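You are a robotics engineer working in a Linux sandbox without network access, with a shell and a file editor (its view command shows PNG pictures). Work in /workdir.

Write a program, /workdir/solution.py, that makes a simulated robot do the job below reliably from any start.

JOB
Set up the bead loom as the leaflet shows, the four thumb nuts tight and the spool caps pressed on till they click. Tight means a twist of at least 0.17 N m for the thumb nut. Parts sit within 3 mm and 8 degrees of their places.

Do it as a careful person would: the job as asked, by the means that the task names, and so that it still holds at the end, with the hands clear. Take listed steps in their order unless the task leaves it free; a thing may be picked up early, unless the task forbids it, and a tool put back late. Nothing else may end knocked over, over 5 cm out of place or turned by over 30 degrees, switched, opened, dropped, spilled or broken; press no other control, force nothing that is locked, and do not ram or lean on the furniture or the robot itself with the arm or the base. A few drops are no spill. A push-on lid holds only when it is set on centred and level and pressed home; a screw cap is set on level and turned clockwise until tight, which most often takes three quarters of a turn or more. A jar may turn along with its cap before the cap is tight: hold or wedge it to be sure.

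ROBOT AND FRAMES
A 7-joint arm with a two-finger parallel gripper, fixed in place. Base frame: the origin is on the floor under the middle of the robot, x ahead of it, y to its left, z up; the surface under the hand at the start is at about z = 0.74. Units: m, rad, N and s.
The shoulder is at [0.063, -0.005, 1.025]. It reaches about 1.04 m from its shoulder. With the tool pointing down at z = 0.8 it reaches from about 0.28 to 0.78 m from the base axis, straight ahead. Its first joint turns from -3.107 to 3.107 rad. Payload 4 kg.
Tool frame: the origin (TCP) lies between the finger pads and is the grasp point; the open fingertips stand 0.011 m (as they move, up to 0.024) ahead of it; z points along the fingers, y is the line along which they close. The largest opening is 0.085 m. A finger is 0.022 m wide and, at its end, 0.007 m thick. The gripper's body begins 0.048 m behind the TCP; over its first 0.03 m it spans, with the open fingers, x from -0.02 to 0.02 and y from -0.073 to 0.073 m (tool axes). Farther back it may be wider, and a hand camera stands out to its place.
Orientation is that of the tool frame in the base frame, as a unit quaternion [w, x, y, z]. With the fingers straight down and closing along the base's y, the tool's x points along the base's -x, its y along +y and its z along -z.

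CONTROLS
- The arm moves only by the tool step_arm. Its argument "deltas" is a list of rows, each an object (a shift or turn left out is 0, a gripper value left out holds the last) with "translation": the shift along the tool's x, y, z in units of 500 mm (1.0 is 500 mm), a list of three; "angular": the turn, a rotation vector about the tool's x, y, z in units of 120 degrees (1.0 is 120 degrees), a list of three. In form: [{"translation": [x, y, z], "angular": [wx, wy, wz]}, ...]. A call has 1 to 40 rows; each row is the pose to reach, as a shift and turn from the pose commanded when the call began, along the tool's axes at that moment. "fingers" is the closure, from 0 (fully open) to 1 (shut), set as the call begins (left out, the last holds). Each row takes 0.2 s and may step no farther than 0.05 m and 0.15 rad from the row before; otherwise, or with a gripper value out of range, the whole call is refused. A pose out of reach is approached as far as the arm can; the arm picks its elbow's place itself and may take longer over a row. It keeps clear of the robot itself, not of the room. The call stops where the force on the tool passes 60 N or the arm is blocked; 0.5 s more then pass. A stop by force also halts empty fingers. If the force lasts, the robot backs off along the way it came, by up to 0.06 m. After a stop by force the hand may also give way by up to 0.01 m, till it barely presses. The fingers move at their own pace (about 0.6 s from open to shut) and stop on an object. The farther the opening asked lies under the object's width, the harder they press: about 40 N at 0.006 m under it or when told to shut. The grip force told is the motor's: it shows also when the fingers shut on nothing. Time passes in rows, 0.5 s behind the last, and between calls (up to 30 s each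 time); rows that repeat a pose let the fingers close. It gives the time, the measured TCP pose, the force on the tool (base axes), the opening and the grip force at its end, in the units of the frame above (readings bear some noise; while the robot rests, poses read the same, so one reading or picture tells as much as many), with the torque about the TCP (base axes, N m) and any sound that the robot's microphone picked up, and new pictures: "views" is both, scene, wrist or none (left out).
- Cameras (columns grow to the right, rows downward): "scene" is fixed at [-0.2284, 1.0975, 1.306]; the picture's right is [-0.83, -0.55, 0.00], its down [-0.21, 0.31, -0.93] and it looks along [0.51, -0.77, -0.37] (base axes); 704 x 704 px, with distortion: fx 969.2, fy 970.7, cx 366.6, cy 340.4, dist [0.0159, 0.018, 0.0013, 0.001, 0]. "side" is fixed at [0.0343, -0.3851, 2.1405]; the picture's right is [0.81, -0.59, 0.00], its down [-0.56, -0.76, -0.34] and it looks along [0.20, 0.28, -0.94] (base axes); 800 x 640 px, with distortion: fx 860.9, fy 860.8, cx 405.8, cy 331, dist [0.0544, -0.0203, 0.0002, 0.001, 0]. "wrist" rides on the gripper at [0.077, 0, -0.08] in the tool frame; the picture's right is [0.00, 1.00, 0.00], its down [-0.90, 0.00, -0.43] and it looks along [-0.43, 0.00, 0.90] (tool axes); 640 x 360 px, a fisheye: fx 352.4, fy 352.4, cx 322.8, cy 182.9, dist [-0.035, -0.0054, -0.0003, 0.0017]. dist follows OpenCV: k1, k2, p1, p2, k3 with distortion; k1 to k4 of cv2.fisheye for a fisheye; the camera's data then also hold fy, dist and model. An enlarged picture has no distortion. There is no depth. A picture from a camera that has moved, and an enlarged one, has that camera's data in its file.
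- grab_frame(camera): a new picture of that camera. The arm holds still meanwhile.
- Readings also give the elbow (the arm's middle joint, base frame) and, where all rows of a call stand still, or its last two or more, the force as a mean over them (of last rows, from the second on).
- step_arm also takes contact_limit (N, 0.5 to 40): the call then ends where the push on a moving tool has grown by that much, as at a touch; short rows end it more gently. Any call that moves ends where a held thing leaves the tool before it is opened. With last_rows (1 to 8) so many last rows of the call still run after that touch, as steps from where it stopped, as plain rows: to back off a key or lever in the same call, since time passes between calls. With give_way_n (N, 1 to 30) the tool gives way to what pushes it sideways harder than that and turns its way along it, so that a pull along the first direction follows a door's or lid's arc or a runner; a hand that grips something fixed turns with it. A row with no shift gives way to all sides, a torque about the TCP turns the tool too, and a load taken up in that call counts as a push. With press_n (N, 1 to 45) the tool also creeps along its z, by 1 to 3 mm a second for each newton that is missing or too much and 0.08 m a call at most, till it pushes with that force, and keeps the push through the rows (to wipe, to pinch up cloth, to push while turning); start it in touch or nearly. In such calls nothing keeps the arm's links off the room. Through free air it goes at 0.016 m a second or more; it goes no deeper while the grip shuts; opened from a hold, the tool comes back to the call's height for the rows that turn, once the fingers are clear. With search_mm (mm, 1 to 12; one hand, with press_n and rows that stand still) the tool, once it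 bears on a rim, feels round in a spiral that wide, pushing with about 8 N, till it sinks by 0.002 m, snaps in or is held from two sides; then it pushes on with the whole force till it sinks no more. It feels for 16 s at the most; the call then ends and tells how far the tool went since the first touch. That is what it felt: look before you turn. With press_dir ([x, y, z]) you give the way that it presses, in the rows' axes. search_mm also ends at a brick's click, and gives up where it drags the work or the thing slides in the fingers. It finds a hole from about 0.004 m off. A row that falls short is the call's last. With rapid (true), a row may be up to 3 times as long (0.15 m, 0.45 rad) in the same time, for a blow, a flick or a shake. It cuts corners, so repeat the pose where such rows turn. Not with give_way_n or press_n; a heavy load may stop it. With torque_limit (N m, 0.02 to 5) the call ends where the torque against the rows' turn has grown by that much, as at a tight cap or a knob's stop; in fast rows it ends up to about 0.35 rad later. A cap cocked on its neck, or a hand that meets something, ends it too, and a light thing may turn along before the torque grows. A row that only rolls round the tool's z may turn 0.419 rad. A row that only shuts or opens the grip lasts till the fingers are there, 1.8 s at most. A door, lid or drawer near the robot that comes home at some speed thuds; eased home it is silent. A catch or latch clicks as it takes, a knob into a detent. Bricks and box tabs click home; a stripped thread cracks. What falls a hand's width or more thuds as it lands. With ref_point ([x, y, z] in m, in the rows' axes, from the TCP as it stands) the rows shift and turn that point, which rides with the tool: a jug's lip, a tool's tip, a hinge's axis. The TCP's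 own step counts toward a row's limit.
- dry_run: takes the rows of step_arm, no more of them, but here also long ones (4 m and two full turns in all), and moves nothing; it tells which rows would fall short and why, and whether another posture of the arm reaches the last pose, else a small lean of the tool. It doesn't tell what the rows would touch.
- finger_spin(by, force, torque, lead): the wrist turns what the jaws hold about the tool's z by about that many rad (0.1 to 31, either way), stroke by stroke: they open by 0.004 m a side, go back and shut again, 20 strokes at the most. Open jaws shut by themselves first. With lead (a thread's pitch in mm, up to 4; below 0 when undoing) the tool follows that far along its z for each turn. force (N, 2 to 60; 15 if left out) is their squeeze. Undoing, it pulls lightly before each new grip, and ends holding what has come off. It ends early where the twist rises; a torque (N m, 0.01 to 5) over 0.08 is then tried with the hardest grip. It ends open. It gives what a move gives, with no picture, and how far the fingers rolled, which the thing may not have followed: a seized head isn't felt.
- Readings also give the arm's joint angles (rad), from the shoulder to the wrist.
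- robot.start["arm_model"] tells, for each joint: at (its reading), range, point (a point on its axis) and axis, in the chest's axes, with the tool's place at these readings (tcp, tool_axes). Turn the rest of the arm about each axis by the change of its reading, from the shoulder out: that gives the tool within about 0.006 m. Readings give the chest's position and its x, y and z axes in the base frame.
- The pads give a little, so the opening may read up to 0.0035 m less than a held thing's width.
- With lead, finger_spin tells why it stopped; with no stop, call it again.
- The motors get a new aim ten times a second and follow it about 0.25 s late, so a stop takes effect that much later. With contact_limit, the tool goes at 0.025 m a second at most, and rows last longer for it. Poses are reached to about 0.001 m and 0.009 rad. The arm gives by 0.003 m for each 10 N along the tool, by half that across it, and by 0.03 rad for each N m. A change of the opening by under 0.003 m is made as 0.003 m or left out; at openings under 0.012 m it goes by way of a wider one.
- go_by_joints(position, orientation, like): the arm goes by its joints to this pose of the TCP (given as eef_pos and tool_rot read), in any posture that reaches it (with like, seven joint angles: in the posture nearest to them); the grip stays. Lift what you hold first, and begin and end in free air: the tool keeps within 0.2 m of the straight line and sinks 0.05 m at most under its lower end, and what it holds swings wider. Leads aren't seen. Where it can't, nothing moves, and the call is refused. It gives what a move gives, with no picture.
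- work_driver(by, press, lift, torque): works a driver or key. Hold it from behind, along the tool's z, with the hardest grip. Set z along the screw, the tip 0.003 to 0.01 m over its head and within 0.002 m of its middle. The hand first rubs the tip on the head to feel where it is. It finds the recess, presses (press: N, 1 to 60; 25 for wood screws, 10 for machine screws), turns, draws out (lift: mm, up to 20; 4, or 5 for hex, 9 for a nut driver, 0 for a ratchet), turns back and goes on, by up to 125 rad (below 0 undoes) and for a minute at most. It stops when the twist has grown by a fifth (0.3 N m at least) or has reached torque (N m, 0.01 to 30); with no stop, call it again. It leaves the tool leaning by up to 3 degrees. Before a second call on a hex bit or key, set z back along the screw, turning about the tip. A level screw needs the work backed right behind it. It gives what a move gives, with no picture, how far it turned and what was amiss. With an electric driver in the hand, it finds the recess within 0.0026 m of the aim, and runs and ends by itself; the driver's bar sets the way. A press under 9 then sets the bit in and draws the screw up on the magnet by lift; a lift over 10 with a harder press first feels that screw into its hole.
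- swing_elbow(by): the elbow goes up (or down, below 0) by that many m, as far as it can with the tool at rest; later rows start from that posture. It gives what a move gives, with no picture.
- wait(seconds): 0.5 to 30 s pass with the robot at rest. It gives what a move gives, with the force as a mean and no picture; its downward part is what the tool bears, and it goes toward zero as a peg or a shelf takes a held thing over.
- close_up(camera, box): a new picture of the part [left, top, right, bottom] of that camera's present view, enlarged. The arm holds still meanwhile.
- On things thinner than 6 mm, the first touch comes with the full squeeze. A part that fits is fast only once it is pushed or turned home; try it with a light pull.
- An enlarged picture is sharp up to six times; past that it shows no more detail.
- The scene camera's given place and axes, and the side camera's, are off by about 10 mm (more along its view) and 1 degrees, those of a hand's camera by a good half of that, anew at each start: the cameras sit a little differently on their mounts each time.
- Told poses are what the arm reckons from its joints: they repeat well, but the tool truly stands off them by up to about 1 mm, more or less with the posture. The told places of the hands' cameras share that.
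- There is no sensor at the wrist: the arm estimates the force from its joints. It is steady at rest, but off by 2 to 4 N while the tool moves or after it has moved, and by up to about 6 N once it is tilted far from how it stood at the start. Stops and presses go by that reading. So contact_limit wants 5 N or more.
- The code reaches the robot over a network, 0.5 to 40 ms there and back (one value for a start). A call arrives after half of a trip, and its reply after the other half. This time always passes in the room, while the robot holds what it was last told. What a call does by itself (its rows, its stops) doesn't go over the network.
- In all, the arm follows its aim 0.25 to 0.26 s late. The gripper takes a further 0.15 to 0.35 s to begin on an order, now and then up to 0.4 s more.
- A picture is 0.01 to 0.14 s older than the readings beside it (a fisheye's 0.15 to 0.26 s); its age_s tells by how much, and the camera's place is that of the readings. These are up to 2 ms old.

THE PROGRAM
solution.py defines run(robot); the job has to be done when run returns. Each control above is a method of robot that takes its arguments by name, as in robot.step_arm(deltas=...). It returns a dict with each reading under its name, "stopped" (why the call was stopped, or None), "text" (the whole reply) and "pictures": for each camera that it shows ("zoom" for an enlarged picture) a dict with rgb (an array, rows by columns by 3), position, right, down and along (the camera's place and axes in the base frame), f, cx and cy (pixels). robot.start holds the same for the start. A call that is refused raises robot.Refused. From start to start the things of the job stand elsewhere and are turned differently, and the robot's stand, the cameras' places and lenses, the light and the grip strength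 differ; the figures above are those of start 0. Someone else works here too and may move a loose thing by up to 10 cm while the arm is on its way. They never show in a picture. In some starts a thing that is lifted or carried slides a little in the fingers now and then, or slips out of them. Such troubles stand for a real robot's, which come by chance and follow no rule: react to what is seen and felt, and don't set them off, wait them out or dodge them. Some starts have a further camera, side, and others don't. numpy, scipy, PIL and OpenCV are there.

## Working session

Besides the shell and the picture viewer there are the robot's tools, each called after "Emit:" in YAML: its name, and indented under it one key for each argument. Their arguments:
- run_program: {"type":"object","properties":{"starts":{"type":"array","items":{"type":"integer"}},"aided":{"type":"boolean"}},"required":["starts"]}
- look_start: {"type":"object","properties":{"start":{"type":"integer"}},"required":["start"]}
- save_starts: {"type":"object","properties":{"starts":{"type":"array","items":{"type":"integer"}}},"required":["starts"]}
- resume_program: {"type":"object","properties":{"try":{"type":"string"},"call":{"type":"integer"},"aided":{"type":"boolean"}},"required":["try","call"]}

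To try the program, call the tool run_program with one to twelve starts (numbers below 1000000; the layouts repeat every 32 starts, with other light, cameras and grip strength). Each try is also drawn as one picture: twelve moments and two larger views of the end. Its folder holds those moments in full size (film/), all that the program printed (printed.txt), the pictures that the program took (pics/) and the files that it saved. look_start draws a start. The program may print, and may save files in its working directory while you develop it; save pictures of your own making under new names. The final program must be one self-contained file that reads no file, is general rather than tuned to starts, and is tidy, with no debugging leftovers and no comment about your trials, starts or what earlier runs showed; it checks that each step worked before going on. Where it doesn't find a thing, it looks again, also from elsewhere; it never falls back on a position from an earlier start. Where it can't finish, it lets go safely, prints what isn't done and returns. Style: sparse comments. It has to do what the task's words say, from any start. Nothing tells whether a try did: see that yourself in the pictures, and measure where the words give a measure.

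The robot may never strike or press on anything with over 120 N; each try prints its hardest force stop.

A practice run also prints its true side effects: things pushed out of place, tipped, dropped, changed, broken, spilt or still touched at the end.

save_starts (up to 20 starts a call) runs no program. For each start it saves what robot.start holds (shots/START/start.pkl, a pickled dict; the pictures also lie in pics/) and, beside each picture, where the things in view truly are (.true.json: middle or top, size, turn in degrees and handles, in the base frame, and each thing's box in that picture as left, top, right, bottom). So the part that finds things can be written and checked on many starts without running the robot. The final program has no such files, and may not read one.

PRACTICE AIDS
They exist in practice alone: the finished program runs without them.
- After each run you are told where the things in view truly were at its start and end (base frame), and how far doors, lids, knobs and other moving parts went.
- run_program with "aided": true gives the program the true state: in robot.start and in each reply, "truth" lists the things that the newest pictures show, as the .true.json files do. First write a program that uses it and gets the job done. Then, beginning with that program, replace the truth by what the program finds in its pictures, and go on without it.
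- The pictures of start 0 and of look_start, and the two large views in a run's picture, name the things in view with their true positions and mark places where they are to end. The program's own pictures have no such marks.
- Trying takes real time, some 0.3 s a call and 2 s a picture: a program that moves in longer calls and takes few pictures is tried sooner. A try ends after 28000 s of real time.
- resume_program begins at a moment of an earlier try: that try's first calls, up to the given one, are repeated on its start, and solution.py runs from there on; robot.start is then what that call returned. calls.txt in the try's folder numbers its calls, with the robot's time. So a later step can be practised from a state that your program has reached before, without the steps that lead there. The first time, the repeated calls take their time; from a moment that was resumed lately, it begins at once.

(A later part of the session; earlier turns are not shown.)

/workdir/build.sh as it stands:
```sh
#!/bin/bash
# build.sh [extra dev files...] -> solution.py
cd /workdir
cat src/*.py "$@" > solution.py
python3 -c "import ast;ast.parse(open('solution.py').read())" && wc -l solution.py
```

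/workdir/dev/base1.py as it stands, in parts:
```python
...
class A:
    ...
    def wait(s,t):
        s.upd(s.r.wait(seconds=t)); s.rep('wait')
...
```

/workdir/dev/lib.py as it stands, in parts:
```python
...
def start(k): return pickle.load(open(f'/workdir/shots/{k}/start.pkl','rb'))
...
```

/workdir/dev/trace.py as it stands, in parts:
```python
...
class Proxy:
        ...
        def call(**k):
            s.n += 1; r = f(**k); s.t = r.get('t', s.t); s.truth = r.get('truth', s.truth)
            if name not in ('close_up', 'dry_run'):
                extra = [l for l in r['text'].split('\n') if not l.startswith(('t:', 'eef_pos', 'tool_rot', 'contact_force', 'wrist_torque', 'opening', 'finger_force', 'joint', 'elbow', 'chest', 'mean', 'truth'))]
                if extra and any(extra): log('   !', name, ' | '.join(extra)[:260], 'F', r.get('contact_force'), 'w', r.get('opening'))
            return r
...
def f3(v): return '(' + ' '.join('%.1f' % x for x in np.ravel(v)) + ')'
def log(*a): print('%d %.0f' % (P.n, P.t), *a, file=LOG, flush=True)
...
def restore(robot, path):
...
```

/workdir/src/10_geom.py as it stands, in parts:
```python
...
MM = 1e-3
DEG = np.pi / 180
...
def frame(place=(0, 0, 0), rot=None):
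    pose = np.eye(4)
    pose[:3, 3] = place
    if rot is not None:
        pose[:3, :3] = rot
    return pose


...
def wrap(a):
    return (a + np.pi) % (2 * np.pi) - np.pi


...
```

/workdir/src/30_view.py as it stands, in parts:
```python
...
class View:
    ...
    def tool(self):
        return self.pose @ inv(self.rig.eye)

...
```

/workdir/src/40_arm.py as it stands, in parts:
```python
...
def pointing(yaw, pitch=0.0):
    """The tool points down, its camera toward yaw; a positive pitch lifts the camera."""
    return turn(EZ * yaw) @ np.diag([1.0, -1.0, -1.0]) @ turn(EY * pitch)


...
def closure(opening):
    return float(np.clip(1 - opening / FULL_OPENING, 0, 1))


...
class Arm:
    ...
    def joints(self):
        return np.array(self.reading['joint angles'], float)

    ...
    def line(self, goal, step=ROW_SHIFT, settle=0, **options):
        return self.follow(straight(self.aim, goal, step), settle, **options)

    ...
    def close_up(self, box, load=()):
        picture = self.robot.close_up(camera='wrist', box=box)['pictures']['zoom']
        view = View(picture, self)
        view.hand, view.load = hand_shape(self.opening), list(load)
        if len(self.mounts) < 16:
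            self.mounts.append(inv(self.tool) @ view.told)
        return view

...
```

Emit:
resume_program:
  try: "013_start28"
  call: 314

```text
start 28: the program ran to its end; ended at 758 s after 4 calls; force stops 0; side effects: loom nut is still touched; picture: runs/014_start28/film.png
truly, at the start (base frame, m): loom bed middle [0.433, 0.035, 0.791], turned 178.0 degrees; loom cheek middle [0.374, 0.445, 0.779], turned -7.0 degrees; loom cheek middle [0.595, 0.185, 0.77], turned 36.0 degrees; loom cheek middle [0.52, 0.398, 0.779], turned 131.0 degrees; loom cheek middle [0.635, 0.277, 0.77], turned -172.0 degrees; warp roller middle [0.447, 0.353, 0.76], turned -179.0 degrees; spring bridge middle [0.583, -0.338, 0.757], turned 37.0 degrees; black thread spool middle [0.305, -0.321, 0.765], turned 169.0 degrees; teal seed bead tin middle [0.289, 0.291, 0.757], turned -30.0 degrees; warp roller middle [0.393, 0.352, 0.76], turned -179.0 degrees; spring bridge middle [0.511, -0.285, 0.757], turned -180.0 degrees; white thread spool middle [0.348, -0.197, 0.765], turned -179.0 degrees; red seed bead tin middle [0.374, 0.242, 0.757], turned -95.0 degrees; thumb nut middle [0.499, -0.13, 0.748], turned 75.0 degrees; thumb nut middle [0.472, -0.245, 0.757], turned -162.0 degrees; thumb nut middle [0.454, -0.312, 0.757], turned 90.0 degrees
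truly, at the end (base frame, m): loom bed middle [0.432, 0.037, 0.791], turned 177.0 degrees; loom cheek middle [0.56, 0.082, 0.789], turned -2.0 degrees; loom cheek middle [0.555, -0.019, 0.789], turned -3.0 degrees; loom cheek middle [0.305, -0.006, 0.789], turned 177.0 degrees; loom cheek middle [0.31, 0.094, 0.789], turned 177.0 degrees; warp roller middle [0.296, 0.046, 0.807], turned 177.0 degrees; spring bridge middle [0.548, 0.032, 0.827], turned 177.0 degrees; black thread spool middle [0.305, -0.321, 0.765], turned 169.0 degrees; teal seed bead tin middle [0.288, 0.291, 0.757], turned -30.0 degrees; warp roller middle [0.569, 0.03, 0.807], turned 177.0 degrees; spring bridge middle [0.318, 0.043, 0.827], turned -3.0 degrees; white thread spool middle [0.348, -0.197, 0.765], turned -179.0 degrees; red seed bead tin middle [0.373, 0.242, 0.757], turned -95.0 degrees; thumb nut middle [0.499, -0.13, 0.748], turned 75.0 degrees; thumb nut middle [0.472, -0.245, 0.757], turned -162.0 degrees; thumb nut middle [0.32, 0.093, 0.839], turned -162.0 degrees
```

```bash
cd /workdir; cat runs/014_start28/log.txt | cut -c1-1100; ls runs/014_start28 runs/014_start28/*
```

```text
1 593    ! finger_spin fingers rolled: 6.283 | strokes: 4 F [-0.4, -0.1, 1.6] w 0.038
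1 593 spin t: 593.3 | eef_pos: [0.3213, 0.093, 0.86] | tool_rot: [-0.009, -0.641, 0.767, -0.012] | contact_force: [-0.4, -0.1, 1.6] | mean force: [-0.35, -0.05, 1.51] | wrist_torque: [0.01, 0.01, 0.04] | opening: 0.038 | finger_force: 0.0 | joint angles: [1.269, 0.435, 1.185, 2.328, -0.574, 0.73, -1.417] | elbow: [0.123, 0.171, 1.404] | chest position: [-0.0, -0.0, 1.0248] | chest axes: [[1.0, 0.0, 0.0], [0.0, 1.0, 0.0], [0.0, 0.0, 1.0]] | fingers rolled: 6.283 | strokes: 4 ['stopped', 'text', 't', 'eef_pos', 'tool_rot', 'contact_force', 'mean force', 'wrist_torque', 'opening', 'finger_force', 'joint angles', 'elbow', 'chest position', 'chest axes', 'fingers rolled', 'strokes', 'pictures']
2 659    ! finger_spin fingers rolled: 6.283 | strokes: 8 F [-0.4, 0.8, -0.6] w 0.0376
2 659 spin t: 659.2 | eef_pos: [0.3209, 0.093, 0.8625] | tool_rot: [-0.014, -0.637, 0.771, -0.014] | contact_force: [-0.4, 0.8, -0.6] | mean force: [-0.55, 0.53, -0.37] | wrist_torque: [-0.13, -0.03, -0.02] | opening: 0.0376 | finger_force: 0.1 | joint angles: [1.194, 0.374, 1.047, 2.318, -0.456, 0.695, -1.576] | elbow: [0.1259, 0.1438, 1.415] | chest position: [-0.0, -0.0, 1.0248] | chest axes: [[1.0, 0.0, 0.0], [0.0, 1.0, 0.0], [0.0, 0.0, 1.0]] | fingers rolled: 6.283 | strokes: 8 ['stopped', 'text', 't', 'eef_pos', 'tool_rot', 'contact_force', 'mean force', 'wrist_torque', 'opening', 'finger_force', 'joint angles', 'elbow', 'chest position', 'chest axes', 'fingers rolled', 'strokes', 'pictures']
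3 730    ! finger_spin fingers rolled: 6.283 | strokes: 9 F [-0.5, 0.6, 0.8] w 0.0376
3 730 spin t: 730.3 | eef_pos: [0.3211, 0.0943, 0.866] | tool_rot: [-0.014, -0.633, 0.773, -0.018] | contact_force: [-0.5, 0.6, 0.8] | mean force: [-0.23, 0.47, 0.66] | wrist_torque: [-0.29, -0.08, -0.07] | opening: 0.0376 | finger_force: 0.0 | joint angles: [1.271, 0.396, 1.14, 2.313, -0.483, 0.723, -1.555] | elbow: [0.1177, 0.1581, 1.4109] | chest position: [-0.0, -0.0, 1.0248] | chest axes: [[1.0, 0.0, 0.0], [0.0, 1.0, 0.0], [0.0, 0.0, 1.0]] | fingers rolled: 6.283 | strokes: 9 ['stopped', 'text', 't', 'eef_pos', 'tool_rot', 'contact_force', 'mean force', 'wrist_torque', 'opening', 'finger_force', 'joint angles', 'elbow', 'chest position', 'chest axes', 'fingers rolled', 'strokes', 'pictures']
4 758    ! finger_spin fingers rolled: 0.768 | strokes: 2 | stopped: the grip shut on nothing F [0.3, -0.3, -0.3] w 0.0
4 758 spin t: 757.5 | eef_pos: [0.3204, 0.0943, 0.8708] | tool_rot: [-0.01, -0.492, 0.87, -0.02] | contact_force: [0.3, -0.3, -0.3] | mean force: [-0.01, -0.05, 0.6] | wrist_torque: [-0.07, 0.06, -0.13] | opening: 0.0 | finger_force: 19.2 | joint angles: [1.346, 0.428, 1.257, 2.311, -0.532, 0.768, -1.827] | elbow: [0.1099, 0.1731, 1.4051] | chest position: [-0.0, -0.0, 1.0248] | chest axes: [[1.0, 0.0, 0.0], [0.0, 1.0, 0.0], [0.0, 0.0, 1.0]] | fingers rolled: 0.768 | strokes: 2 | stopped: the grip shut on nothing
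4 758 cpu 0
runs/014_start28/calls.txt
runs/014_start28/film.png
runs/014_start28/log.txt
runs/014_start28/printed.txt
runs/014_start28/solution.py

runs/014_start28:
calls.txt
film
film.png
log.txt
pics
printed.txt
solution.py

runs/014_start28/film:
00_367s.png
01_390s.png
02_422s.png
03_457s.png
04_491s.png
05_525s.png
06_525s.png
07_559s.png
08_593s.png
09_659s.png
10_730s.png
11_758s.png

runs/014_start28/pics:
359_zoom.json
359_zoom.png
```

```bash
cd /workdir; python3 -c "
import pickle
s=pickle.load(open('shots/28/start.pkl','rb')); print(s['arm_model']['range'])"
cat > /tmp/x.py <<'EOF'
def experiment(robot):
    job = restore(robot, '/workdir/runs/013_start28/state0022.pkl'); arm = job.arm
    held = job.held.pose
    def truth():
        arm.close_up([250, 120, 400, 270])
        t = [t for t in (robot.truth or []) if 'nut' in str(t)]
        return str(t)[:700]
    def roll(by, lead=0, **o):
        n = int(np.ceil(abs(by) / .41))
        rows = [dict(angular=[0, 0, by * k / n / (120 * DEG)], **(dict(translation=[0, 0, lead * by * k / n / 6.283 / .5]) if lead else {})) for k in list(range(1, n + 1)) + [n, n]]
        r = arm.call('step_arm', deltas=rows, **o)
        log('roll %.2f' % by, 'q', f3(arm.joints * 10), 'T', r['wrist_torque'], 'F', r['contact_force'], 'p', r['eef_pos'], 'w', r['opening'], r['finger_force'])
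    def grip(w):
        r = arm.call('step_arm', deltas=[{}], fingers=closure(w)); log('grip', r['opening'], r['finger_force'], 'T', r['wrist_torque'], 'F', r['contact_force'], 'p', r['eef_pos'])
    log(truth())
    try: roll(2.6 - arm.joints[6], MM, torque_limit=.15)
    except robot.Refused as e: log('refused', e); roll(2.6 - arm.joints[6], torque_limit=.15)
    log(truth())
    for k in range(8):
        grip(.034); roll(-2.6 - arm.joints[6]); 
        arm.call('step_arm', deltas=[dict(translation=[0, 0, .0008 / .5 * (k < 5)])]); grip(0); roll(2.6 - arm.joints[6], torque_limit=.15); log(truth())
EOF
./build.sh dev/trace.py /tmp/x.py
```

```text
[[-3.05433, 3.05433], [-2.19911, 2.19911], [-3.05433, 3.05433], [0.03491, 2.53073], [-3.05433, 3.05433], [-2.04204, 2.04204], [-3.05433, 3.05433]]
1907 solution.py
```

Emit:
resume_program:
  try: "013_start28"
  call: 299
  aided: true

```text
start 28: the program ran to its end; ended at 446 s after 51 calls; force stops 0; side effects: loom nut is still touched; picture: runs/015_start28/film.png
truly, at the start (base frame, m): loom bed middle [0.433, 0.035, 0.791], turned 178.0 degrees; loom cheek middle [0.374, 0.445, 0.779], turned -7.0 degrees; loom cheek middle [0.595, 0.185, 0.77], turned 36.0 degrees; loom cheek middle [0.52, 0.398, 0.779], turned 131.0 degrees; loom cheek middle [0.635, 0.277, 0.77], turned -172.0 degrees; warp roller middle [0.447, 0.353, 0.76], turned -179.0 degrees; spring bridge middle [0.583, -0.338, 0.757], turned 37.0 degrees; black thread spool middle [0.305, -0.321, 0.765], turned 169.0 degrees; teal seed bead tin middle [0.289, 0.291, 0.757], turned -30.0 degrees; warp roller middle [0.393, 0.352, 0.76], turned -179.0 degrees; spring bridge middle [0.511, -0.285, 0.757], turned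 -180.0 degrees; white thread spool middle [0.348, -0.197, 0.765], turned -179.0 degrees; red seed bead tin middle [0.374, 0.242, 0.757], turned -95.0 degrees; thumb nut middle [0.499, -0.13, 0.748], turned 75.0 degrees; thumb nut middle [0.472, -0.245, 0.757], turned -162.0 degrees; thumb nut middle [0.454, -0.312, 0.757], turned 90.0 degrees
truly, at the end (base frame, m): loom bed middle [0.433, 0.035, 0.791], turned 178.0 degrees; loom cheek middle [0.56, 0.081, 0.789], turned -1.0 degrees; loom cheek middle [0.556, -0.019, 0.789], turned -2.0 degrees; loom cheek middle [0.307, -0.011, 0.789], turned 178.0 degrees; loom cheek middle [0.31, 0.089, 0.789], turned 178.0 degrees; warp roller middle [0.296, 0.04, 0.807], turned 178.0 degrees; spring bridge middle [0.548, 0.031, 0.827], turned 178.0 degrees; black thread spool middle [0.305, -0.321, 0.765], turned 169.0 degrees; teal seed bead tin middle [0.288, 0.291, 0.757], turned -30.0 degrees; warp roller middle [0.57, 0.03, 0.807], turned 178.0 degrees; spring bridge middle [0.318, 0.038, 0.827], turned -2.0 degrees; white thread spool middle [0.348, -0.197, 0.765], turned -179.0 degrees; red seed bead tin middle [0.373, 0.242, 0.757], turned -95.0 degrees; thumb nut middle [0.499, -0.13, 0.748], turned 75.0 degrees; thumb nut middle [0.472, -0.245, 0.757], turned -162.0 degrees; thumb nut middle [0.319, 0.088, 0.844], turned -55.0 degrees
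```

```bash
cd /workdir; cat $(ls -d runs/* | tail -1)/log.txt | cut -c1-800
```

```text
1 0 [{'name': 'thumb nut', 'centre': [0.499, -0.13, 0.748], 'size': [0.025, 0.025, 0.016], 'yaw': 75.0, 'tilt': 0, 'foot_top_z': [0.74, 0.756]}, {'name': 'thumb nut', 'centre': [0.472, -0.245, 0.757], 'size': [0.025, 0.025, 0.016], 'yaw': -162.0, 'tilt': 0, 'foot_top_z': [0.749, 0.765]}, {'name': 'thumb nut', 'centre': [0.32, 0.089, 0.845], 'size': [0.025, 0.025, 0.016], 'yaw': -155.0, 'tilt': 0, 'foot_top_z': [0.837, 0.853]}]
2 400 roll 1.81 q (10.7 3.0 9.0 23.3 -3.8 6.5 -3.4) T [0.04, 0.26, -0.08] F [-2.1, 2.9, -0.2] p [0.3197, 0.0893, 0.865] w 0.0248 23.3
3 400 [{'name': 'thumb nut', 'centre': [0.499, -0.13, 0.748], 'size': [0.025, 0.025, 0.016], 'yaw': 75.0, 'tilt': 0, 'foot_top_z': [0.74, 0.756]}, {'name': 'thumb nut', 'centre': [0.472, -0.245, 0.757], 'size': [0.025, 0.025, 0.016], 'yaw': -162.0, 'tilt': 0, 'foot_top_z': [0.749, 0.765]}, {'name': 'thumb nut', 'centre': [0.32, 0.089, 0.845], 'size': [0.025, 0.025, 0.016], 'yaw': 101.0, 'tilt': 0, 'foot_top_z': [0.837, 0.853]}]
4 402 grip 0.034 0.0 T [-0.24, 0.07, -0.16] F [0.7, 1.5, 0.4] p [0.3211, 0.0882, 0.865]
5 404 roll -2.27 q (-3.6 3.6 -8.6 22.9 4.7 6.7 9.7) T [-0.18, 0.06, 0.02] F [-0.1, 1.1, 1.7] p [0.3209, 0.0873, 0.8649] w 0.034 0.1
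7 406 grip 0.0248 23.7 T [-0.2, 0.0, 0.02] F [0.6, 1.4, 1.3] p [0.3211, 0.0873, 0.8641]
8 408 roll 1.64 q (6.5 2.4 3.8 23.2 -1.5 6.1 0.1) T [-0.16, 0.17, -0.05] F [-3.5, 2.9, 1.9] p [0.3189, 0.0883, 0.8633] w 0.0248 23.4
9 408 [{'name': 'thumb nut', 'centre': [0.499, -0.13, 0.748], 'size': [0.025, 0.025, 0.016], 'yaw': 75.0, 'tilt': 0, 'foot_top_z': [0.74, 0.756]}, {'name': 'thumb nut', 'centre': [0.472, -0.245, 0.757], 'size': [0.025, 0.025, 0.016], 'yaw': -162.0, 'tilt': 0, 'foot_top_z': [0.749, 0.765]}, {'name': 'thumb nut', 'centre': [0.32, 0.089, 0.844], 'size': [0.025, 0.025, 0.016], 'yaw': 6.0, 'tilt': 0, 'foot_top_z': [0.836, 0.852]}]
10 409 grip 0.034 0.0 T [-0.3, 0.02, -0.08] F [-0.2, 1.7, 2.5] p [0.3211, 0.0876, 0.8646]
11 412 roll -2.60 q (-6.2 6.8 -13.9 22.8 8.8 9.4 14.2) T [-0.22, 0.12, -0.05] F [0.2, 0.9, 0.6] p [0.3207, 0.0877, 0.864] w 0.0337 0.0
13 414 grip 0.0248 23.3 T [-0.03, 0.24, -0.11] F [1.9, 2.9, 0.7] p [0.3214, 0.089, 0.8632]
14 416    ! step_arm stopped in row 5: the torque grew by the amount asked; the commanded pose is now the measured one F [-0.1, 0.7, 0.9] w 0.0248
14 416 roll 1.18 q (-1.4 3.0 -5.7 22.9 2.9 6.2 9.6) T [-0.16, -0.05, -0.06] F [-0.1, 0.7, 0.9] p [0.3208, 0.0882, 0.8623] w 0.0248 23.8
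15 416 [{'name': 'thumb nut', 'centre': [0.499, -0.13, 0.748], 'size': [0.025, 0.025, 0.016], 'yaw': 75.0, 'tilt': 0, 'foot_top_z': [0.74, 0.756]}, {'name': 'thumb nut', 'centre': [0.472, -0.245, 0.757], 'size': [0.025, 0.025, 0.016], 'yaw': -162.0, 'tilt': 0, 'foot_top_z': [0.749, 0.765]}, {'name': 'thumb nut', 'centre': [0.32, 0.089, 0.844], 'size': [0.025, 0.025, 0.016], 'yaw': -58.0, 'tilt': 0, 'foot_top_z': [0.836, 0.852]}]
16 417 grip 0.0343 0.0 T [-0.12, -0.05, -0.03] F [-0.2, 0.4, 0.8] p [0.3208, 0.0882, 0.8623]
17 420    ! step_arm out of reach, approached as far as the arm can: row 9 (row 9: joint 6, 7 at its end (1 is at the shoulder); short by 0.001 m and 0.052 rad) F [0.7, 0.3, 0.0] w 0.0343
17 420 roll -3.56 q (-3.4 15.9 -22.0 22.9 11.3 20.5 30.6) T [-0.19, 0.22, -0.09] F [0.7, 0.3, 0.0] p [0.3201, 0.0888, 0.8626] w 0.0343 0.0
19 422 grip 0.0244 23.8 T [-0.32, 0.2, -0.06] F [-1.3, 0.0, 0.8] p [0.3196, 0.0887, 0.8617]
20 423    ! step_arm out of reach, approached as far as the arm can: row 1 (row 1: joint 6, 7 at its end (1 is at the shoulder); short by 0.001 m and 0.227 rad) F [0.0, 0.9, 1.1] w 0.0244
20 423 roll -0.46 q (-3.3 15.9 -22.0 22.9 11.3 20.5 30.7) T [-0.31, 0.15, -0.1] F [0.0, 0.9, 1.1] p [0.3196, 0.0887, 0.8618] w 0.0244 24.2
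21 423 [{'name': 'thumb nut', 'centre': [0.499, -0.13, 0.748], 'size': [0.025, 0.025, 0.016], 'yaw': 75.0, 'tilt': 0, 'foot_top_z': [0.74, 0.756]}, {'name': 'thumb nut', 'centre': [0.472, -0.245, 0.757], 'size': [0.025, 0.025, 0.016], 'yaw': -162.0, 'tilt': 0, 'foot_top_z': [0.749, 0.765]}, {'name': 'thumb nut', 'centre': [0.32, 0.089, 0.844], 'size': [0.025, 0.025, 0.016], 'yaw': -58.0, 'tilt': 0, 'foot_top_z': [0.836, 0.852]}]
22 424 grip 0.0343 0.0 T [-0.33, 0.14, -0.08] F [0.4, 1.2, 1.1] p [0.3196, 0.0887, 0.8618]
23 424    ! step_arm out of reach, approached as far as the arm can: row 1 (row 1: joint 6, 7 at its end (1 is at the shoulder); short by 0.001 m and 0.401 rad) F [-0.1, -0.1, 0.9] w 0.0343
23 424 roll -5.67 q (-3.3 15.8 -22.0 22.9 11.3 20.5 30.6) T [-0.04, 0.06, -0.01] F [-0.1, -0.1, 0.9] p [0.3186, 0.0895, 0.8615] w 0.0343 0.0
25 426 grip 0.0244 24.0 T [-0.12, 0.04, -0.02] F [1.6, 1.4, 0.8] p [0.3185, 0.0896, 0.8607]
26 427    ! step_arm out of reach, approached as far as the arm can: row 1 (row 1: joint 6, 7 at its end (1 is at the shoulder); short by 0.001 m and 0.227 rad) F [3.2, 2.8, 0.6] w 0.0244
26 427 roll -0.46 q (-3.3 15.9 -22.0 23.0 11.3 20.5 30.6) T [-0.12, 0.07, -0.09] F [3.2, 2.8, 0.6] p [0.3185, 0.0896, 0.8607] w 0.0244 23.4
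27 427 [{'name': 'thumb nut', 'centre': [0.499, -0.13, 0.748], 'size': [0.025, 0.025, 0.016], 'yaw': 75.0, 'tilt': 0, 'foot_top_z': [0.74, 0.756]}, {'name': 'thumb nut', 'centre': [0.472, -0.245, 0.757], 'size': [0.025, 0.025, 0.016], 'yaw': -162.0, 'tilt': 0, 'foot_top_z': [0.749, 0.765]}, {'name': 'thumb nut', 'centre': [0.32, 0.089, 0.844], 'size': [0.025, 0.025, 0.016], 'yaw': -57.0, 'tilt': 0, 'foot_top_z': [0.836, 0.852]}]
28 428 grip 0.0343 0.0 T [-0.08, 0.11, -0.03] F [-0.1, 0.5, 0.2] p [0.3174, 0.0896, 0.8607]
29 429    ! step_arm out of reach, approached as far as the arm can: row 1 (row 1: joint 6, 7 at its end (1 is at the shoulder); short by 0.001 m and 0.401 rad) F [0.0, 0.6, 0.0] w 0.0343
29 429 roll -5.66 q (-3.2 15.8 -22.0 23.0 11.3 20.5 30.7) T [-0.05, 0.11, -0.03] F [0.0, 0.6, 0.0] p [0.3175, 0.0896, 0.8608] w 0.0343 0.1
31 431 grip 0.0244 23.9 T [-0.15, 0.08, -0.02] F [2.8, 2.3, -0.2] p [0.3182, 0.0902, 0.8599]
32 432    ! step_arm out of reach, approached as far as the arm can: row 1 (row 1: joint 6, 7 at its end (1 is at the shoulder); short by 0.001 m and 0.227 rad) F [6.1, 2.5, -0.2] w 0.0244
32 432 roll -0.47 q (-3.2 15.9 -22.0 23.0 11.3 20.5 30.6) T [-0.16, 0.03, 0.01] F [6.1, 2.5, -0.2] p [0.3179, 0.0901, 0.8599] w 0.0244 23.9
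33 432 [{'name': 'thumb nut', 'centre': [0.499, -0.13, 0.748], 'size': [0.025, 0.025, 0.016], 'yaw': 75.0, 'tilt': 0, 'foot_top_z': [0.74, 0.756]}, {'name': 'thumb nut', 'centre': [0.472, -0.245, 0.757], 'size': [0.025, 0.025, 0.016], 'yaw': -162.0, 'tilt': 0, 'foot_top_z': [0.749, 0.765]}, {'name': 'thumb nut', 'centre': [0.319, 0.088, 0.844], 'size': [0.025, 0.025, 0.016], 'yaw': -56.0, 'tilt': 0, 'foot_top_z': [0.836, 0.852]}]
34 433 grip 0.0343 0.0 T [-0.17, 0.1, -0.01] F [0.1, 0.9, -0.2] p [0.3179, 0.0901, 0.8599]
35 434    ! step_arm out of reach, approached as far as the arm can: row 1 (row 1: joint 6, 7 at its end (1 is at the shoulder); short by 0.002 m and 0.419 rad) F [0.3, 1.0, -0.1] w 0.0343
35 434 roll -5.67 q (-3.2 15.9 -22.0 23.0 11.3 20.5 30.7) T [-0.19, 0.12, -0.01] F [0.3, 1.0, -0.1] p [0.3179, 0.0901, 0.8599] w 0.0343 0.2
37 436 grip 0.0244 23.9 T [-0.19, 0.12, -0.02] F [0.2, 1.1, 0.0] p [0.3179, 0.0901, 0.8599]
38 436    ! step_arm out of reach, approached as far as the arm can: row 1 (row 1: joint 6, 7 at its end (1 is at the shoulder); short by 0.001 m and 0.227 rad) F [4.8, 1.0, 0.3] w 0.0244
38 436 roll -0.47 q (-3.2 15.8 -22.0 23.1 11.3 20.5 30.7) T [-0.2, 0.15, -0.03] F [4.8, 1.0, 0.3] p [0.3178, 0.0901, 0.8599] w 0.0244 23.9
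39 436 [{'name': 'thumb nut', 'centre': [0.499, -0.13, 0.748], 'size': [0.025, 0.025, 0.016], 'yaw': 75.0, 'tilt': 0, 'foot_top_z': [0.74, 0.756]}, {'name': 'thumb nut', 'centre': [0.472, -0.245, 0.757], 'size': [0.025, 0.025, 0.016], 'yaw': -162.0, 'tilt': 0, 'foot_top_z': [0.749, 0.765]}, {'name': 'thumb nut', 'centre': [0.319, 0.088, 0.844], 'size': [0.025, 0.025, 0.016], 'yaw': -56.0, 'tilt': 0, 'foot_top_z': [0.836, 0.852]}]
40 438 grip 0.0343 0.2 T [-0.17, 0.11, -0.02] F [0.3, 0.8, 0.1] p [0.3179, 0.0901, 0.8599]
41 439    ! step_arm out of reach, approached as far as the arm can: row 1 (row 1: joint 6, 7 at its end (1 is at the shoulder); short by 0.001 m and 0.401 rad) F [-0.2, 1.0, 0.0] w 0.0343
41 439 roll -5.67 q (-3.2 15.8 -22.0 23.1 11.3 20.4 30.7) T [-0.14, 0.03, -0.02] F [-0.2, 1.0, 0.0] p [0.3165, 0.0901, 0.8598] w 0.0343 0.0
43 441 grip 0.0244 24.0 T [-0.05, -0.02, -0.02] F [2.2, 2.2, 0.7] p [0.3171, 0.0907, 0.8602]
44 441    ! step_arm out of reach, approached as far as the arm can: row 1 (row 1: joint 6, 7 at its end (1 is at the shoulder); short by 0.001 m and 0.227 rad) F [4.7, 0.9, 0.8] w 0.0244
44 441 roll -0.47 q (-3.2 15.8 -22.0 23.1 11.3 20.4 30.7) T [-0.01, 0.15, -0.05] F [4.7, 0.9, 0.8] p [0.317, 0.0907, 0.8602] w 0.0244 23.8
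45 441 [{'name': 'thumb nut', 'centre': [0.499, -0.13, 0.748], 'size': [0.025, 0.025, 0.016], 'yaw': 75.0, 'tilt': 0, 'foot_top_z': [0.74, 0.756]}, {'name': 'thumb nut', 'centre': [0.472, -0.245, 0.757], 'size': [0.025, 0.025, 0.016], 'yaw': -162.0, 'tilt': 0, 'foot_top_z': [0.749, 0.765]}, {'name': 'thumb nut', 'centre': [0.319, 0.088, 0.844], 'size': [0.025, 0.025, 0.016], 'yaw': -55.0, 'tilt': 0, 'foot_top_z': [0.836, 0.852]}]
46 443 grip 0.0343 0.1 T [0.0, 0.1, -0.03] F [0.0, 0.6, 0.9] p [0.3171, 0.0907, 0.8602]
47 444    ! step_arm out of reach, approached as far as the arm can: row 1 (row 1: joint 6, 7 at its end (1 is at the shoulder); short by 0.002 m and 0.401 rad) F [0.0, 0.6, 0.8] w 0.0343
47 444 roll -5.67 q (-3.2 15.8 -22.0 23.1 11.3 20.5 30.7) T [0.0, 0.1, -0.04] F [0.0, 0.6, 0.8] p [0.317, 0.0907, 0.8602] w 0.0343 0.1
49 445 grip 0.0244 23.8 T [0.01, 0.1, -0.04] F [0.1, 0.5, 0.9] p [0.3171, 0.0907, 0.8602]
50 446    ! step_arm out of reach, approached as far as the arm can: row 1 (row 1: joint 6, 7 at its end (1 is at the shoulder); short by 0.0 m and 0.244 rad) F [0.1, 0.5, 1.0] w 0.0244
50 446 roll -0.47 q (-3.2 15.8 -22.0 23.1 11.3 20.5 30.7) T [0.0, 0.11, -0.05] F [0.1, 0.5, 1.0] p [0.3171, 0.0907, 0.8602] w 0.0244 24.5
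51 446 [{'name': 'thumb nut', 'centre': [0.499, -0.13, 0.748], 'size': [0.025, 0.025, 0.016], 'yaw': 75.0, 'tilt': 0, 'foot_top_z': [0.74, 0.756]}, {'name': 'thumb nut', 'centre': [0.472, -0.245, 0.757], 'size': [0.025, 0.025, 0.016], 'yaw': -162.0, 'tilt': 0, 'foot_top_z': [0.749, 0.765]}, {'name': 'thumb nut', 'centre': [0.319, 0.088, 0.844], 'size': [0.025, 0.025, 0.016], 'yaw': -55.0, 'tilt': 0, 'foot_top_z': [0.836, 0.852]}]
51 446 cpu 0
```

```bash
cd /workdir
cat > /tmp/x.py <<'EOF'
def experiment(robot):
    job = restore(robot, '/workdir/runs/013_start28/state0022.pkl'); arm = job.arm
    def truth():
        arm.close_up([250, 120, 400, 270])
        t = [t for t in (robot.truth or []) if 'nut' in t['name'] and t['centre'][2] > .8]
        return [(t['centre'], t['yaw'], t['tilt']) for t in t]
    def state(name):
        r = arm.reading; log(name, 'q', f3(arm.joints * 10), 'T', r['wrist_torque'], 'F', r['contact_force'], 'p', r['eef_pos'], 'w', r['opening'], r['finger_force'])
    def roll(by, lead=0, step=.41, **o):
        n = int(np.ceil(abs(by) / step))
        rows = [dict(angular=[0, 0, by * k / n / (120 * DEG)], translation=[0, 0, lead * by * k / n / 6.283 / .5]) for k in list(range(1, n + 1)) + [n, n]]
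        arm.call('step_arm', deltas=rows, **o); state('roll %.2f' % by)
    def grip(w):
        arm.call('step_arm', deltas=[{}], fingers=closure(w)); state('grip')
    centre = arm.tool @ job.held.pose; home = arm.tool
    state('start'); grip(.036)
    arm.call('swing_elbow', by=.3); state('swung')
    arm.call('swing_elbow', by=.3); state('swung')
    z = home[2, 3]
    def start_pose(z): return frame([*centre[:2, 3], z], pointing(np.arctan2(centre[1, 3], centre[0, 3] - .063) + 1.5))
    for k in range(14):
        if k: roll(-wrap(np.arctan2(start_pose(z)[1, 0], start_pose(z)[0, 0]) - np.arctan2(arm.tool[1, 0], arm.tool[0, 0]) - 1.5) - 1.5)
        arm.aim = arm.tool; arm.line(start_pose(z), settle=2); state('back')
        grip(0); roll(3.0, MM, torque_limit=.3); T = arm.reading['wrist_torque'][2]; stopped = arm.reading['stopped']
        grip(.036); log('twist %.2f' % (T - arm.reading['wrist_torque'][2]), truth())
        z = max(z - .48 * MM, home[2, 3] - 5 * MM)
EOF
./build.sh dev/trace.py /tmp/x.py
```

```text
1912 solution.py
```

Emit:
resume_program:
  try: "013_start28"
  call: 299
  aided: true

```text
start 28: the program ran to its end; ended at 549 s after 86 calls; force stops 0; side effects: none; picture: runs/016_start28/film.png
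truly, at the start (base frame, m): loom bed middle [0.433, 0.035, 0.791], turned 178.0 degrees; loom cheek middle [0.374, 0.445, 0.779], turned -7.0 degrees; loom cheek middle [0.595, 0.185, 0.77], turned 36.0 degrees; loom cheek middle [0.52, 0.398, 0.779], turned 131.0 degrees; loom cheek middle [0.635, 0.277, 0.77], turned -172.0 degrees; warp roller middle [0.447, 0.353, 0.76], turned -179.0 degrees; spring bridge middle [0.583, -0.338, 0.757], turned 37.0 degrees; black thread spool middle [0.305, -0.321, 0.765], turned 169.0 degrees; teal seed bead tin middle [0.289, 0.291, 0.757], turned -30.0 degrees; warp roller middle [0.393, 0.352, 0.76], turned -179.0 degrees; spring bridge middle [0.511, -0.285, 0.757], turned -180.0 degrees; white thread spool middle [0.348, -0.197, 0.765], turned -179.0 degrees; red seed bead tin middle [0.374, 0.242, 0.757], turned -95.0 degrees; thumb nut middle [0.499, -0.13, 0.748], turned 75.0 degrees; thumb nut middle [0.472, -0.245, 0.757], turned -162.0 degrees; thumb nut middle [0.454, -0.312, 0.757], turned 90.0 degrees
truly, at the end (base frame, m): loom bed middle [0.433, 0.035, 0.791], turned 178.0 degrees; loom cheek middle [0.56, 0.081, 0.789], turned -2.0 degrees; loom cheek middle [0.556, -0.019, 0.789], turned -2.0 degrees; loom cheek middle [0.307, -0.009, 0.789], turned 178.0 degrees; loom cheek middle [0.31, 0.09, 0.789], turned 178.0 degrees; warp roller middle [0.296, 0.042, 0.807], turned 178.0 degrees; spring bridge middle [0.549, 0.031, 0.827], turned 178.0 degrees; black thread spool middle [0.305, -0.321, 0.765], turned 169.0 degrees; teal seed bead tin middle [0.288, 0.291, 0.757], turned -30.0 degrees; warp roller middle [0.57, 0.03, 0.807], turned 178.0 degrees; spring bridge middle [0.319, 0.04, 0.827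], turned -2.0 degrees; white thread spool middle [0.348, -0.197, 0.765], turned -179.0 degrees; red seed bead tin middle [0.373, 0.242, 0.757], turned -95.0 degrees; thumb nut middle [0.499, -0.13, 0.748], turned 75.0 degrees; thumb nut middle [0.472, -0.245, 0.757], turned -162.0 degrees; thumb nut middle [0.32, 0.09, 0.839], turned -178.0 degrees
```

```bash
cd /workdir; f=$(ls -d runs/* | tail -1)/log.txt; head -16 $f | cut -c1-200; echo; grep twist $f; tail -28 $f | cut -c1-200
```

```text
0 0 start q (-0.5 2.7 -4.6 22.9 2.2 6.2 7.9) T [-0.19, 0.26, 0.14] F [0.3, 0.9, 2.5] p [0.3205, 0.0881, 0.8652] w 0.0248 23.6
1 399 grip q (-0.5 2.7 -4.6 22.9 2.2 6.2 7.9) T [-0.2, 0.19, 0.13] F [1.0, 1.0, 2.0] p [0.3205, 0.0881, 0.8652] w 0.036 0.0
2 400    ! swing_elbow out of reach, approached as far as the arm can: row 1 F [1.0, 0.9, 2.2] w 0.036
2 400 swung q (-0.5 2.7 -4.6 22.9 2.2 6.2 7.9) T [-0.2, 0.2, 0.12] F [1.0, 0.9, 2.2] p [0.3205, 0.0881, 0.8653] w 0.036 0.1
3 401    ! swing_elbow out of reach, approached as far as the arm can: row 1 F [1.1, 0.8, 2.1] w 0.036
3 401 swung q (-0.5 2.7 -4.6 22.9 2.2 6.2 7.9) T [-0.19, 0.2, 0.13] F [1.1, 0.8, 2.1] p [0.3205, 0.0881, 0.8652] w 0.036 0.2
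4 403 back q (-1.5 2.9 -5.8 22.9 2.8 6.2 12.0) T [-0.01, 0.16, -0.13] F [0.6, -0.2, 0.3] p [0.3211, 0.0892, 0.8655] w 0.036 0.1
5 404 grip q (-1.5 2.9 -5.8 22.9 2.8 6.2 12.0) T [-0.01, 0.22, -0.13] F [1.5, -0.1, 0.5] p [0.3213, 0.0893, 0.8656] w 0.0244 24.3
6 409 roll 3.00 q (13.0 4.6 13.1 23.3 -6.5 7.9 -7.0) T [-0.02, 0.09, -0.09] F [1.3, 0.0, 0.7] p [0.3215, 0.0893, 0.8653] w 0.0244 23.7
7 410 grip q (13.0 4.6 13.1 23.3 -6.5 7.9 -7.0) T [-0.04, 0.17, -0.05] F [1.2, -0.4, 0.6] p [0.3215, 0.0893, 0.8653] w 0.0356 0.1
8 410 twist -0.04 [([0.32, 0.089, 0.844], 35.0, 0)]
9 413 roll -3.00 q (-4.7 4.2 -10.2 22.9 5.8 7.1 8.7) T [-0.13, 0.32, -0.06] F [1.5, 0.8, 0.7] p [0.3215, 0.089, 0.8649] w 0.0356 0.1
10 414 back q (-4.8 4.3 -10.3 22.8 5.7 7.1 8.8) T [-0.11, 0.18, -0.09] F [0.7, 0.6, 1.0] p [0.3208, 0.0898, 0.8648] w 0.0356 0.0
11 415 grip q (-4.8 4.3 -10.3 22.8 5.7 7.1 8.8) T [-0.06, 0.22, -0.09] F [1.0, 0.6, 1.2] p [0.3208, 0.0898, 0.8648] w 0.0248 23.7
12 418 roll 3.00 q (10.7 3.1 9.2 23.3 -4.1 6.6 -10.0) T [-0.14, -0.05, 0.01] F [1.0, -2.7, 1.4] p [0.3214, 0.0896, 0.8643] w 0.0248 23.8
13 419 grip q (10.7 3.1 9.2 23.3 -4.1 6.5 -10.0) T [-0.11, 0.03, -0.02] F [0.5, 0.4, 1.4] p [0.3203, 0.0901, 0.8644] w 0.0356 0.1

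8 410 twist -0.04 [([0.32, 0.089, 0.844], 35.0, 0)]
14 419 twist 0.03 [([0.32, 0.09, 0.844], -138.0, 0)]
20 430 twist -0.02 [([0.32, 0.089, 0.843], 53.0, 0)]
26 440 twist 0.09 [([0.32, 0.089, 0.843], -121.0, 0)]
32 452 twist 0.06 [([0.32, 0.089, 0.843], 68.0, 0)]
38 464 twist -0.06 [([0.32, 0.089, 0.842], -101.0, 0)]
44 473 twist -0.01 [([0.32, 0.09, 0.842], 86.0, 0)]
50 484 twist -0.09 [([0.32, 0.089, 0.841], -83.0, 0)]
56 495 twist 0.12 [([0.32, 0.09, 0.841], 103.0, 0)]
62 504 twist 0.18 [([0.319, 0.088, 0.84], -69.0, 0)]
68 514 twist 0.07 [([0.32, 0.09, 0.84], 125.0, 0)]
74 527 twist 0.05 [([0.32, 0.09, 0.839], -47.0, 0)]
80 536 twist -0.07 [([0.32, 0.09, 0.839], -161.0, 0)]
86 548 twist 0.11 [([0.32, 0.09, 0.839], -178.0, 0)]
61 504 grip q (8.1 2.7 5.8 23.3 -2.5 6.0 -12.1) T [-0.27, 0.17, -0.05] F [1.2, 1.6, -0.8] p [0.3204, 0.0899, 0.8609] w 0.036 0.1
62 504 twist 0.18 [([0.319, 0.088, 0.84], -69.0, 0)]
63 507 roll -3.00 q (-6.2 7.2 -14.1 22.8 9.1 9.7 4.6) T [-0.2, -0.15, -0.06] F [-1.4, 1.4, 1.6] p [0.3208, 0.0894, 0.8604] w 0.036 0.0
64 508 back q (-6.2 7.1 -14.1 22.9 9.2 9.5 4.5) T [-0.22, -0.07, 0.01] F [-0.7, 1.1, 2.2] p [0.3207, 0.0892, 0.8604] w 0.036 0.0
65 510 grip q (-6.2 7.1 -14.1 22.9 9.2 9.5 4.5) T [-0.21, 0.02, -0.07] F [-3.0, 0.5, 1.5] p [0.3194, 0.0887, 0.8603] w 0.0248 23.9
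66 513 roll 3.00 q (7.9 2.7 5.5 23.4 -2.5 5.8 -12.1) T [-0.04, 0.08, -0.11] F [2.8, 1.8, 1.6] p [0.3212, 0.0897, 0.8585] w 0.0244 24.1
67 514 grip q (7.9 2.6 5.6 23.3 -2.4 5.9 -12.2) T [0.02, 0.32, -0.18] F [1.5, -0.9, 0.1] p [0.3209, 0.0898, 0.8606] w 0.0363 0.0
68 514 twist 0.07 [([0.32, 0.09, 0.84], 125.0, 0)]
69 517 roll -3.00 q (-6.1 6.8 -13.7 22.9 8.9 9.2 4.8) T [-0.15, 0.22, -0.1] F [1.0, 0.4, 2.1] p [0.3208, 0.0892, 0.86] w 0.0363 0.0
70 518 back q (-6.2 6.8 -13.7 22.9 8.9 9.2 4.9) T [-0.15, 0.3, -0.08] F [1.6, 0.2, 2.3] p [0.3201, 0.09, 0.86] w 0.0363 0.0
71 520 grip q (-6.1 6.8 -13.7 22.8 8.8 9.3 4.9) T [-0.05, 0.22, -0.16] F [1.3, 0.1, 1.8] p [0.3201, 0.0902, 0.86] w 0.0248 23.6
72 525 roll 3.00 q (7.7 2.7 5.4 23.2 -2.6 6.0 -11.9) T [-0.08, -0.15, -0.1] F [-0.2, -0.4, -3.6] p [0.3214, 0.0899, 0.8591] w 0.0248 23.6
73 527 grip q (7.7 2.7 5.5 23.2 -2.5 6.1 -12.0) T [-0.33, -0.01, -0.15] F [-0.5, 1.3, -0.9] p [0.3212, 0.0901, 0.8602] w 0.0363 0.0
74 527 twist 0.05 [([0.32, 0.09, 0.839], -47.0, 0)]
75 530 roll -3.00 q (-6.1 6.9 -13.7 22.8 8.8 9.2 5.0) T [-0.45, 0.08, -0.01] F [-0.4, 2.7, -0.6] p [0.3207, 0.0904, 0.8601] w 0.0363 0.0
76 531 back q (-6.1 6.8 -13.7 22.9 8.9 9.2 5.0) T [-0.4, -0.05, -0.08] F [-0.9, 2.4, -1.2] p [0.3207, 0.0888, 0.86] w 0.0363 0.0
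77 532 grip q (-6.1 6.8 -13.7 22.9 8.9 9.2 5.0) T [-0.4, -0.09, -0.09] F [-1.0, 2.3, -1.1] p [0.3207, 0.0888, 0.86] w 0.0248 23.5
78 535    ! step_arm stopped in row 7: the torque grew by the amount asked; the commanded pose is now the measured one F [0.9, 0.4, 0.5] w 0.0244
78 535 roll 3.00 q (1.8 2.6 -1.8 23.1 0.8 5.7 -6.7) T [-0.35, 0.3, -0.2] F [0.9, 0.4, 0.5] p [0.3204, 0.0905, 0.8584] w 0.0244 23.8
79 536 grip q (1.8 2.6 -1.8 23.1 0.8 5.7 -6.7) T [-0.27, 0.27, -0.13] F [1.5, 1.4, 0.5] p [0.3204, 0.0905, 0.8585] w 0.0356 0.0
80 536 twist -0.07 [([0.32, 0.09, 0.839], -161.0, 0)]
81 538 roll -2.08 q (-6.3 8.8 -15.6 22.9 10.2 11.3 3.0) T [0.12, 0.07, -0.01] F [0.2, -0.9, 0.3] p [0.3205, 0.0903, 0.8588] w 0.0356 0.2
82 540 back q (-6.2 8.8 -15.6 22.9 10.2 11.3 3.0) T [0.04, -0.1, -0.03] F [-0.9, -0.4, 0.4] p [0.3208, 0.09, 0.8596] w 0.0356 0.0
83 541 grip q (-6.2 8.8 -15.6 22.9 10.2 11.3 3.0) T [0.14, -0.14, -0.06] F [-3.1, -1.2, -0.1] p [0.3199, 0.0899, 0.8595] w 0.0248 23.4
84 547 roll 3.00 q (8.6 2.8 6.4 23.4 -3.0 6.0 -11.4) T [-0.14, 0.15, 0.0] F [0.6, 1.0, -2.1] p [0.3207, 0.0898, 0.8585] w 0.0248 24.0
85 548 grip q (8.6 2.8 6.5 23.4 -2.9 6.0 -11.6) T [-0.13, 0.06, -0.11] F [-0.1, 0.0, 0.4] p [0.3207, 0.0897, 0.8593] w 0.0363 0.0
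86 548 twist 0.11 [([0.32, 0.09, 0.839], -178.0, 0)]
86 548 cpu 1
```

```bash
cd /workdir; tail -2 runs/016_start28/calls.txt; cat > /tmp/x.py <<'EOF'
def experiment(robot):
    def truth():
        robot.close_up(camera='wrist', box=[250, 120, 400, 270])
        t = [t for t in (robot.truth or []) if 'nut' in t['name'] and t['centre'][2] > .8]
        return [(t['centre'], t['yaw'], t['tilt']) for t in t]
    def step(roll=0, z=0, n=1, **o):
        return robot.step_arm(deltas=[dict(angular=[0, 0, roll * k / n / (120 * DEG)], translation=[0, 0, z * k / n / .5]) for k in range(1, n + 1)], **o)
    step(-2.0, n=6)
    for rep in range(2):
        for name, f in (('free', closure(.036)), ('shut', 1.0)):
            r = step(fingers=f); T = []
            for k in range(14): r = step(.1); T.append(r['wrist_torque'][2])
            log(name, T, 'mean %.3f' % np.mean(T[2:]), r['finger_force'], r['eef_pos'], truth())
            log('wait', [robot.wait(seconds=1)['wrist_torque'][2] for _ in range(3)])
            step(fingers=closure(.036)); step(-1.4, n=4)
    step(z=-.002); step(fingers=1.0)
    for k in range(12):
        r = step(z=.001); log('press', r['eef_pos'], r['contact_force'], r['finger_force'], r['opening'])
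    log('wait', [robot.wait(seconds=1)['contact_force'][2] for _ in range(3)])
    step(z=-.008); step(fingers=closure(.036))
    r = robot.finger_spin(by=1.5, lead=1.0, torque=.18, force=60); log(r['text'][-200:].replace('\n', ' | '), truth())
EOF
./build.sh dev/trace.py /tmp/x.py
```

```text
384 548.5 s step_arm
385 548.5 s close_up
1907 solution.py
```

Emit:
resume_program:
  try: "016_start28"
  call: 385
  aided: true

```text
start 28: the program ran to its end; ended at 657 s after 106 calls; force stops 0; side effects: none; picture: runs/017_start28/film.png
truly, at the start (base frame, m): loom bed middle [0.433, 0.035, 0.791], turned 178.0 degrees; loom cheek middle [0.374, 0.445, 0.779], turned -7.0 degrees; loom cheek middle [0.595, 0.185, 0.77], turned 36.0 degrees; loom cheek middle [0.52, 0.398, 0.779], turned 131.0 degrees; loom cheek middle [0.635, 0.277, 0.77], turned -172.0 degrees; warp roller middle [0.447, 0.353, 0.76], turned -179.0 degrees; spring bridge middle [0.583, -0.338, 0.757], turned 37.0 degrees; black thread spool middle [0.305, -0.321, 0.765], turned 169.0 degrees; teal seed bead tin middle [0.289, 0.291, 0.757], turned -30.0 degrees; warp roller middle [0.393, 0.352, 0.76], turned -179.0 degrees; spring bridge middle [0.511, -0.285, 0.757], turned -180.0 degrees; white thread spool middle [0.348, -0.197, 0.765], turned -179.0 degrees; red seed bead tin middle [0.374, 0.242, 0.757], turned -95.0 degrees; thumb nut middle [0.499, -0.13, 0.748], turned 75.0 degrees; thumb nut middle [0.472, -0.245, 0.757], turned -162.0 degrees; thumb nut middle [0.454, -0.312, 0.757], turned 90.0 degrees
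truly, at the end (base frame, m): loom bed middle [0.433, 0.035, 0.791], turned 178.0 degrees; loom cheek middle [0.56, 0.081, 0.789], turned -2.0 degrees; loom cheek middle [0.556, -0.02, 0.789], turned -2.0 degrees; loom cheek middle [0.307, -0.01, 0.789], turned 178.0 degrees; loom cheek middle [0.31, 0.089, 0.789], turned 178.0 degrees; warp roller middle [0.296, 0.041, 0.807], turned 178.0 degrees; spring bridge middle [0.549, 0.031, 0.827], turned 178.0 degrees; black thread spool middle [0.305, -0.321, 0.765], turned 169.0 degrees; teal seed bead tin middle [0.288, 0.291, 0.757], turned -30.0 degrees; warp roller middle [0.57, 0.03, 0.807], turned 178.0 degrees; spring bridge middle [0.319, 0.039, 0.827], turned -2.0 degrees; white thread spool middle [0.348, -0.197, 0.765], turned -179.0 degrees; red seed bead tin middle [0.373, 0.242, 0.757], turned -95.0 degrees; thumb nut middle [0.499, -0.13, 0.748], turned 75.0 degrees; thumb nut middle [0.472, -0.245, 0.757], turned -162.0 degrees; thumb nut middle [0.32, 0.089, 0.839], turned 174.0 degrees
```

```bash
cd /workdir; f=$(ls -d runs/* | tail -1)/log.txt; cat $f | cut -c1-300
```

```text
17 562 free [-0.12, -0.12, -0.07, -0.06, -0.09, 0.02, 0.0, -0.07, -0.05, -0.07, 0.01, -0.05, -0.06, -0.02] mean -0.043 0.1 [0.3212, 0.09, 0.8594] [([0.32, 0.09, 0.839], -178.0, 0)]
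20 566 wait [-0.03, -0.01, -0.02]
38 580 shut [0.11, -0.02, 0.12, 0.07, 0.15, 0.1, 0.13, 0.22, 0.0, -0.15, 0.05, 0.05, 0.11, -0.09] mean 0.063 24.1 [0.3203, 0.0894, 0.859] [([0.32, 0.089, 0.839], 176.0, 0)]
41 585 wait [-0.15, -0.17, -0.18]
59 600 free [-0.03, -0.02, -0.05, -0.1, 0.05, -0.08, -0.08, -0.12, -0.07, -0.04, -0.04, 0.01, -0.1, -0.03] mean -0.054 0.0 [0.3203, 0.0897, 0.8593] [([0.32, 0.089, 0.839], 176.0, 0)]
62 604 wait [-0.03, -0.03, -0.02]
80 619 shut [0.09, 0.11, -0.03, 0.08, 0.17, -0.01, 0.07, 0.04, 0.0, -0.04, -0.03, 0.07, 0.12, 0.04] mean 0.040 23.9 [0.321, 0.0897, 0.8587] [([0.32, 0.09, 0.839], 174.0, 0)]
83 624 wait [-0.02, -0.09, -0.04]
88 630 press [0.3199, 0.0904, 0.8611] [-2.7, 1.8, 3.8] 24.1 0.0248
89 631 press [0.3199, 0.0904, 0.8611] [-3.1, 1.6, 6.5] 23.5 0.0248
90 631 press [0.3199, 0.0904, 0.8611] [-3.5, 1.4, 9.0] 24.0 0.0248
91 632 press [0.3199, 0.0904, 0.8611] [-3.8, 1.0, 11.8] 23.4 0.0248
92 633 press [0.3199, 0.0905, 0.8608] [-4.2, 1.3, 13.2] 24.0 0.0248
93 634 press [0.3202, 0.0904, 0.86] [-4.9, 1.4, 12.9] 23.6 0.0248
94 634 press [0.3202, 0.0908, 0.8585] [-4.5, 1.3, 12.4] 23.7 0.0244
95 635 press [0.3204, 0.0907, 0.8578] [-4.4, 1.0, 12.8] 23.8 0.0244
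96 636 press [0.3202, 0.0909, 0.857] [-4.2, 1.3, 12.9] 24.4 0.0244
97 636 press [0.3205, 0.091, 0.8554] [-4.2, 1.6, 13.2] 24.0 0.0244
98 637 press [0.3204, 0.091, 0.8551] [-3.1, 2.4, 13.5] 23.7 0.0244
99 638 press [0.3205, 0.0909, 0.8547] [-3.2, 2.3, 16.2] 23.1 0.0244
102 643 wait [15.7, 15.9, 15.8]
105 657    ! finger_spin fingers rolled: 0.017 | strokes: 2 | stopped: the twist at the wrist rose to the torque asked for F [-0.3, 0.4, -1.1] w 0.0376
106 657 .216] | chest position: [-0.0, -0.0, 1.0248] | chest axes: [[1.0, 0.0, 0.0], [0.0, 1.0, 0.0], [0.0, 0.0, 1.0]] | fingers rolled: 0.017 | strokes: 2 | stopped: the twist at the wrist rose to the torque asked for [([0.32, 0.089, 0.839], 174.0, 0)]
106 657 cpu 0
```

```bash
cd /workdir; cat > /tmp/x.py <<'EOF'
def experiment(robot):
    r = robot.step_arm(deltas=[{}] * 8, fingers=1.0)
    print(r['finger_force'], r['opening'], [robot.wait(seconds=.5)['finger_force'] for _ in range(3)])
EOF
./build.sh dev/trace.py /tmp/x.py
```

```text
1889 solution.py
```

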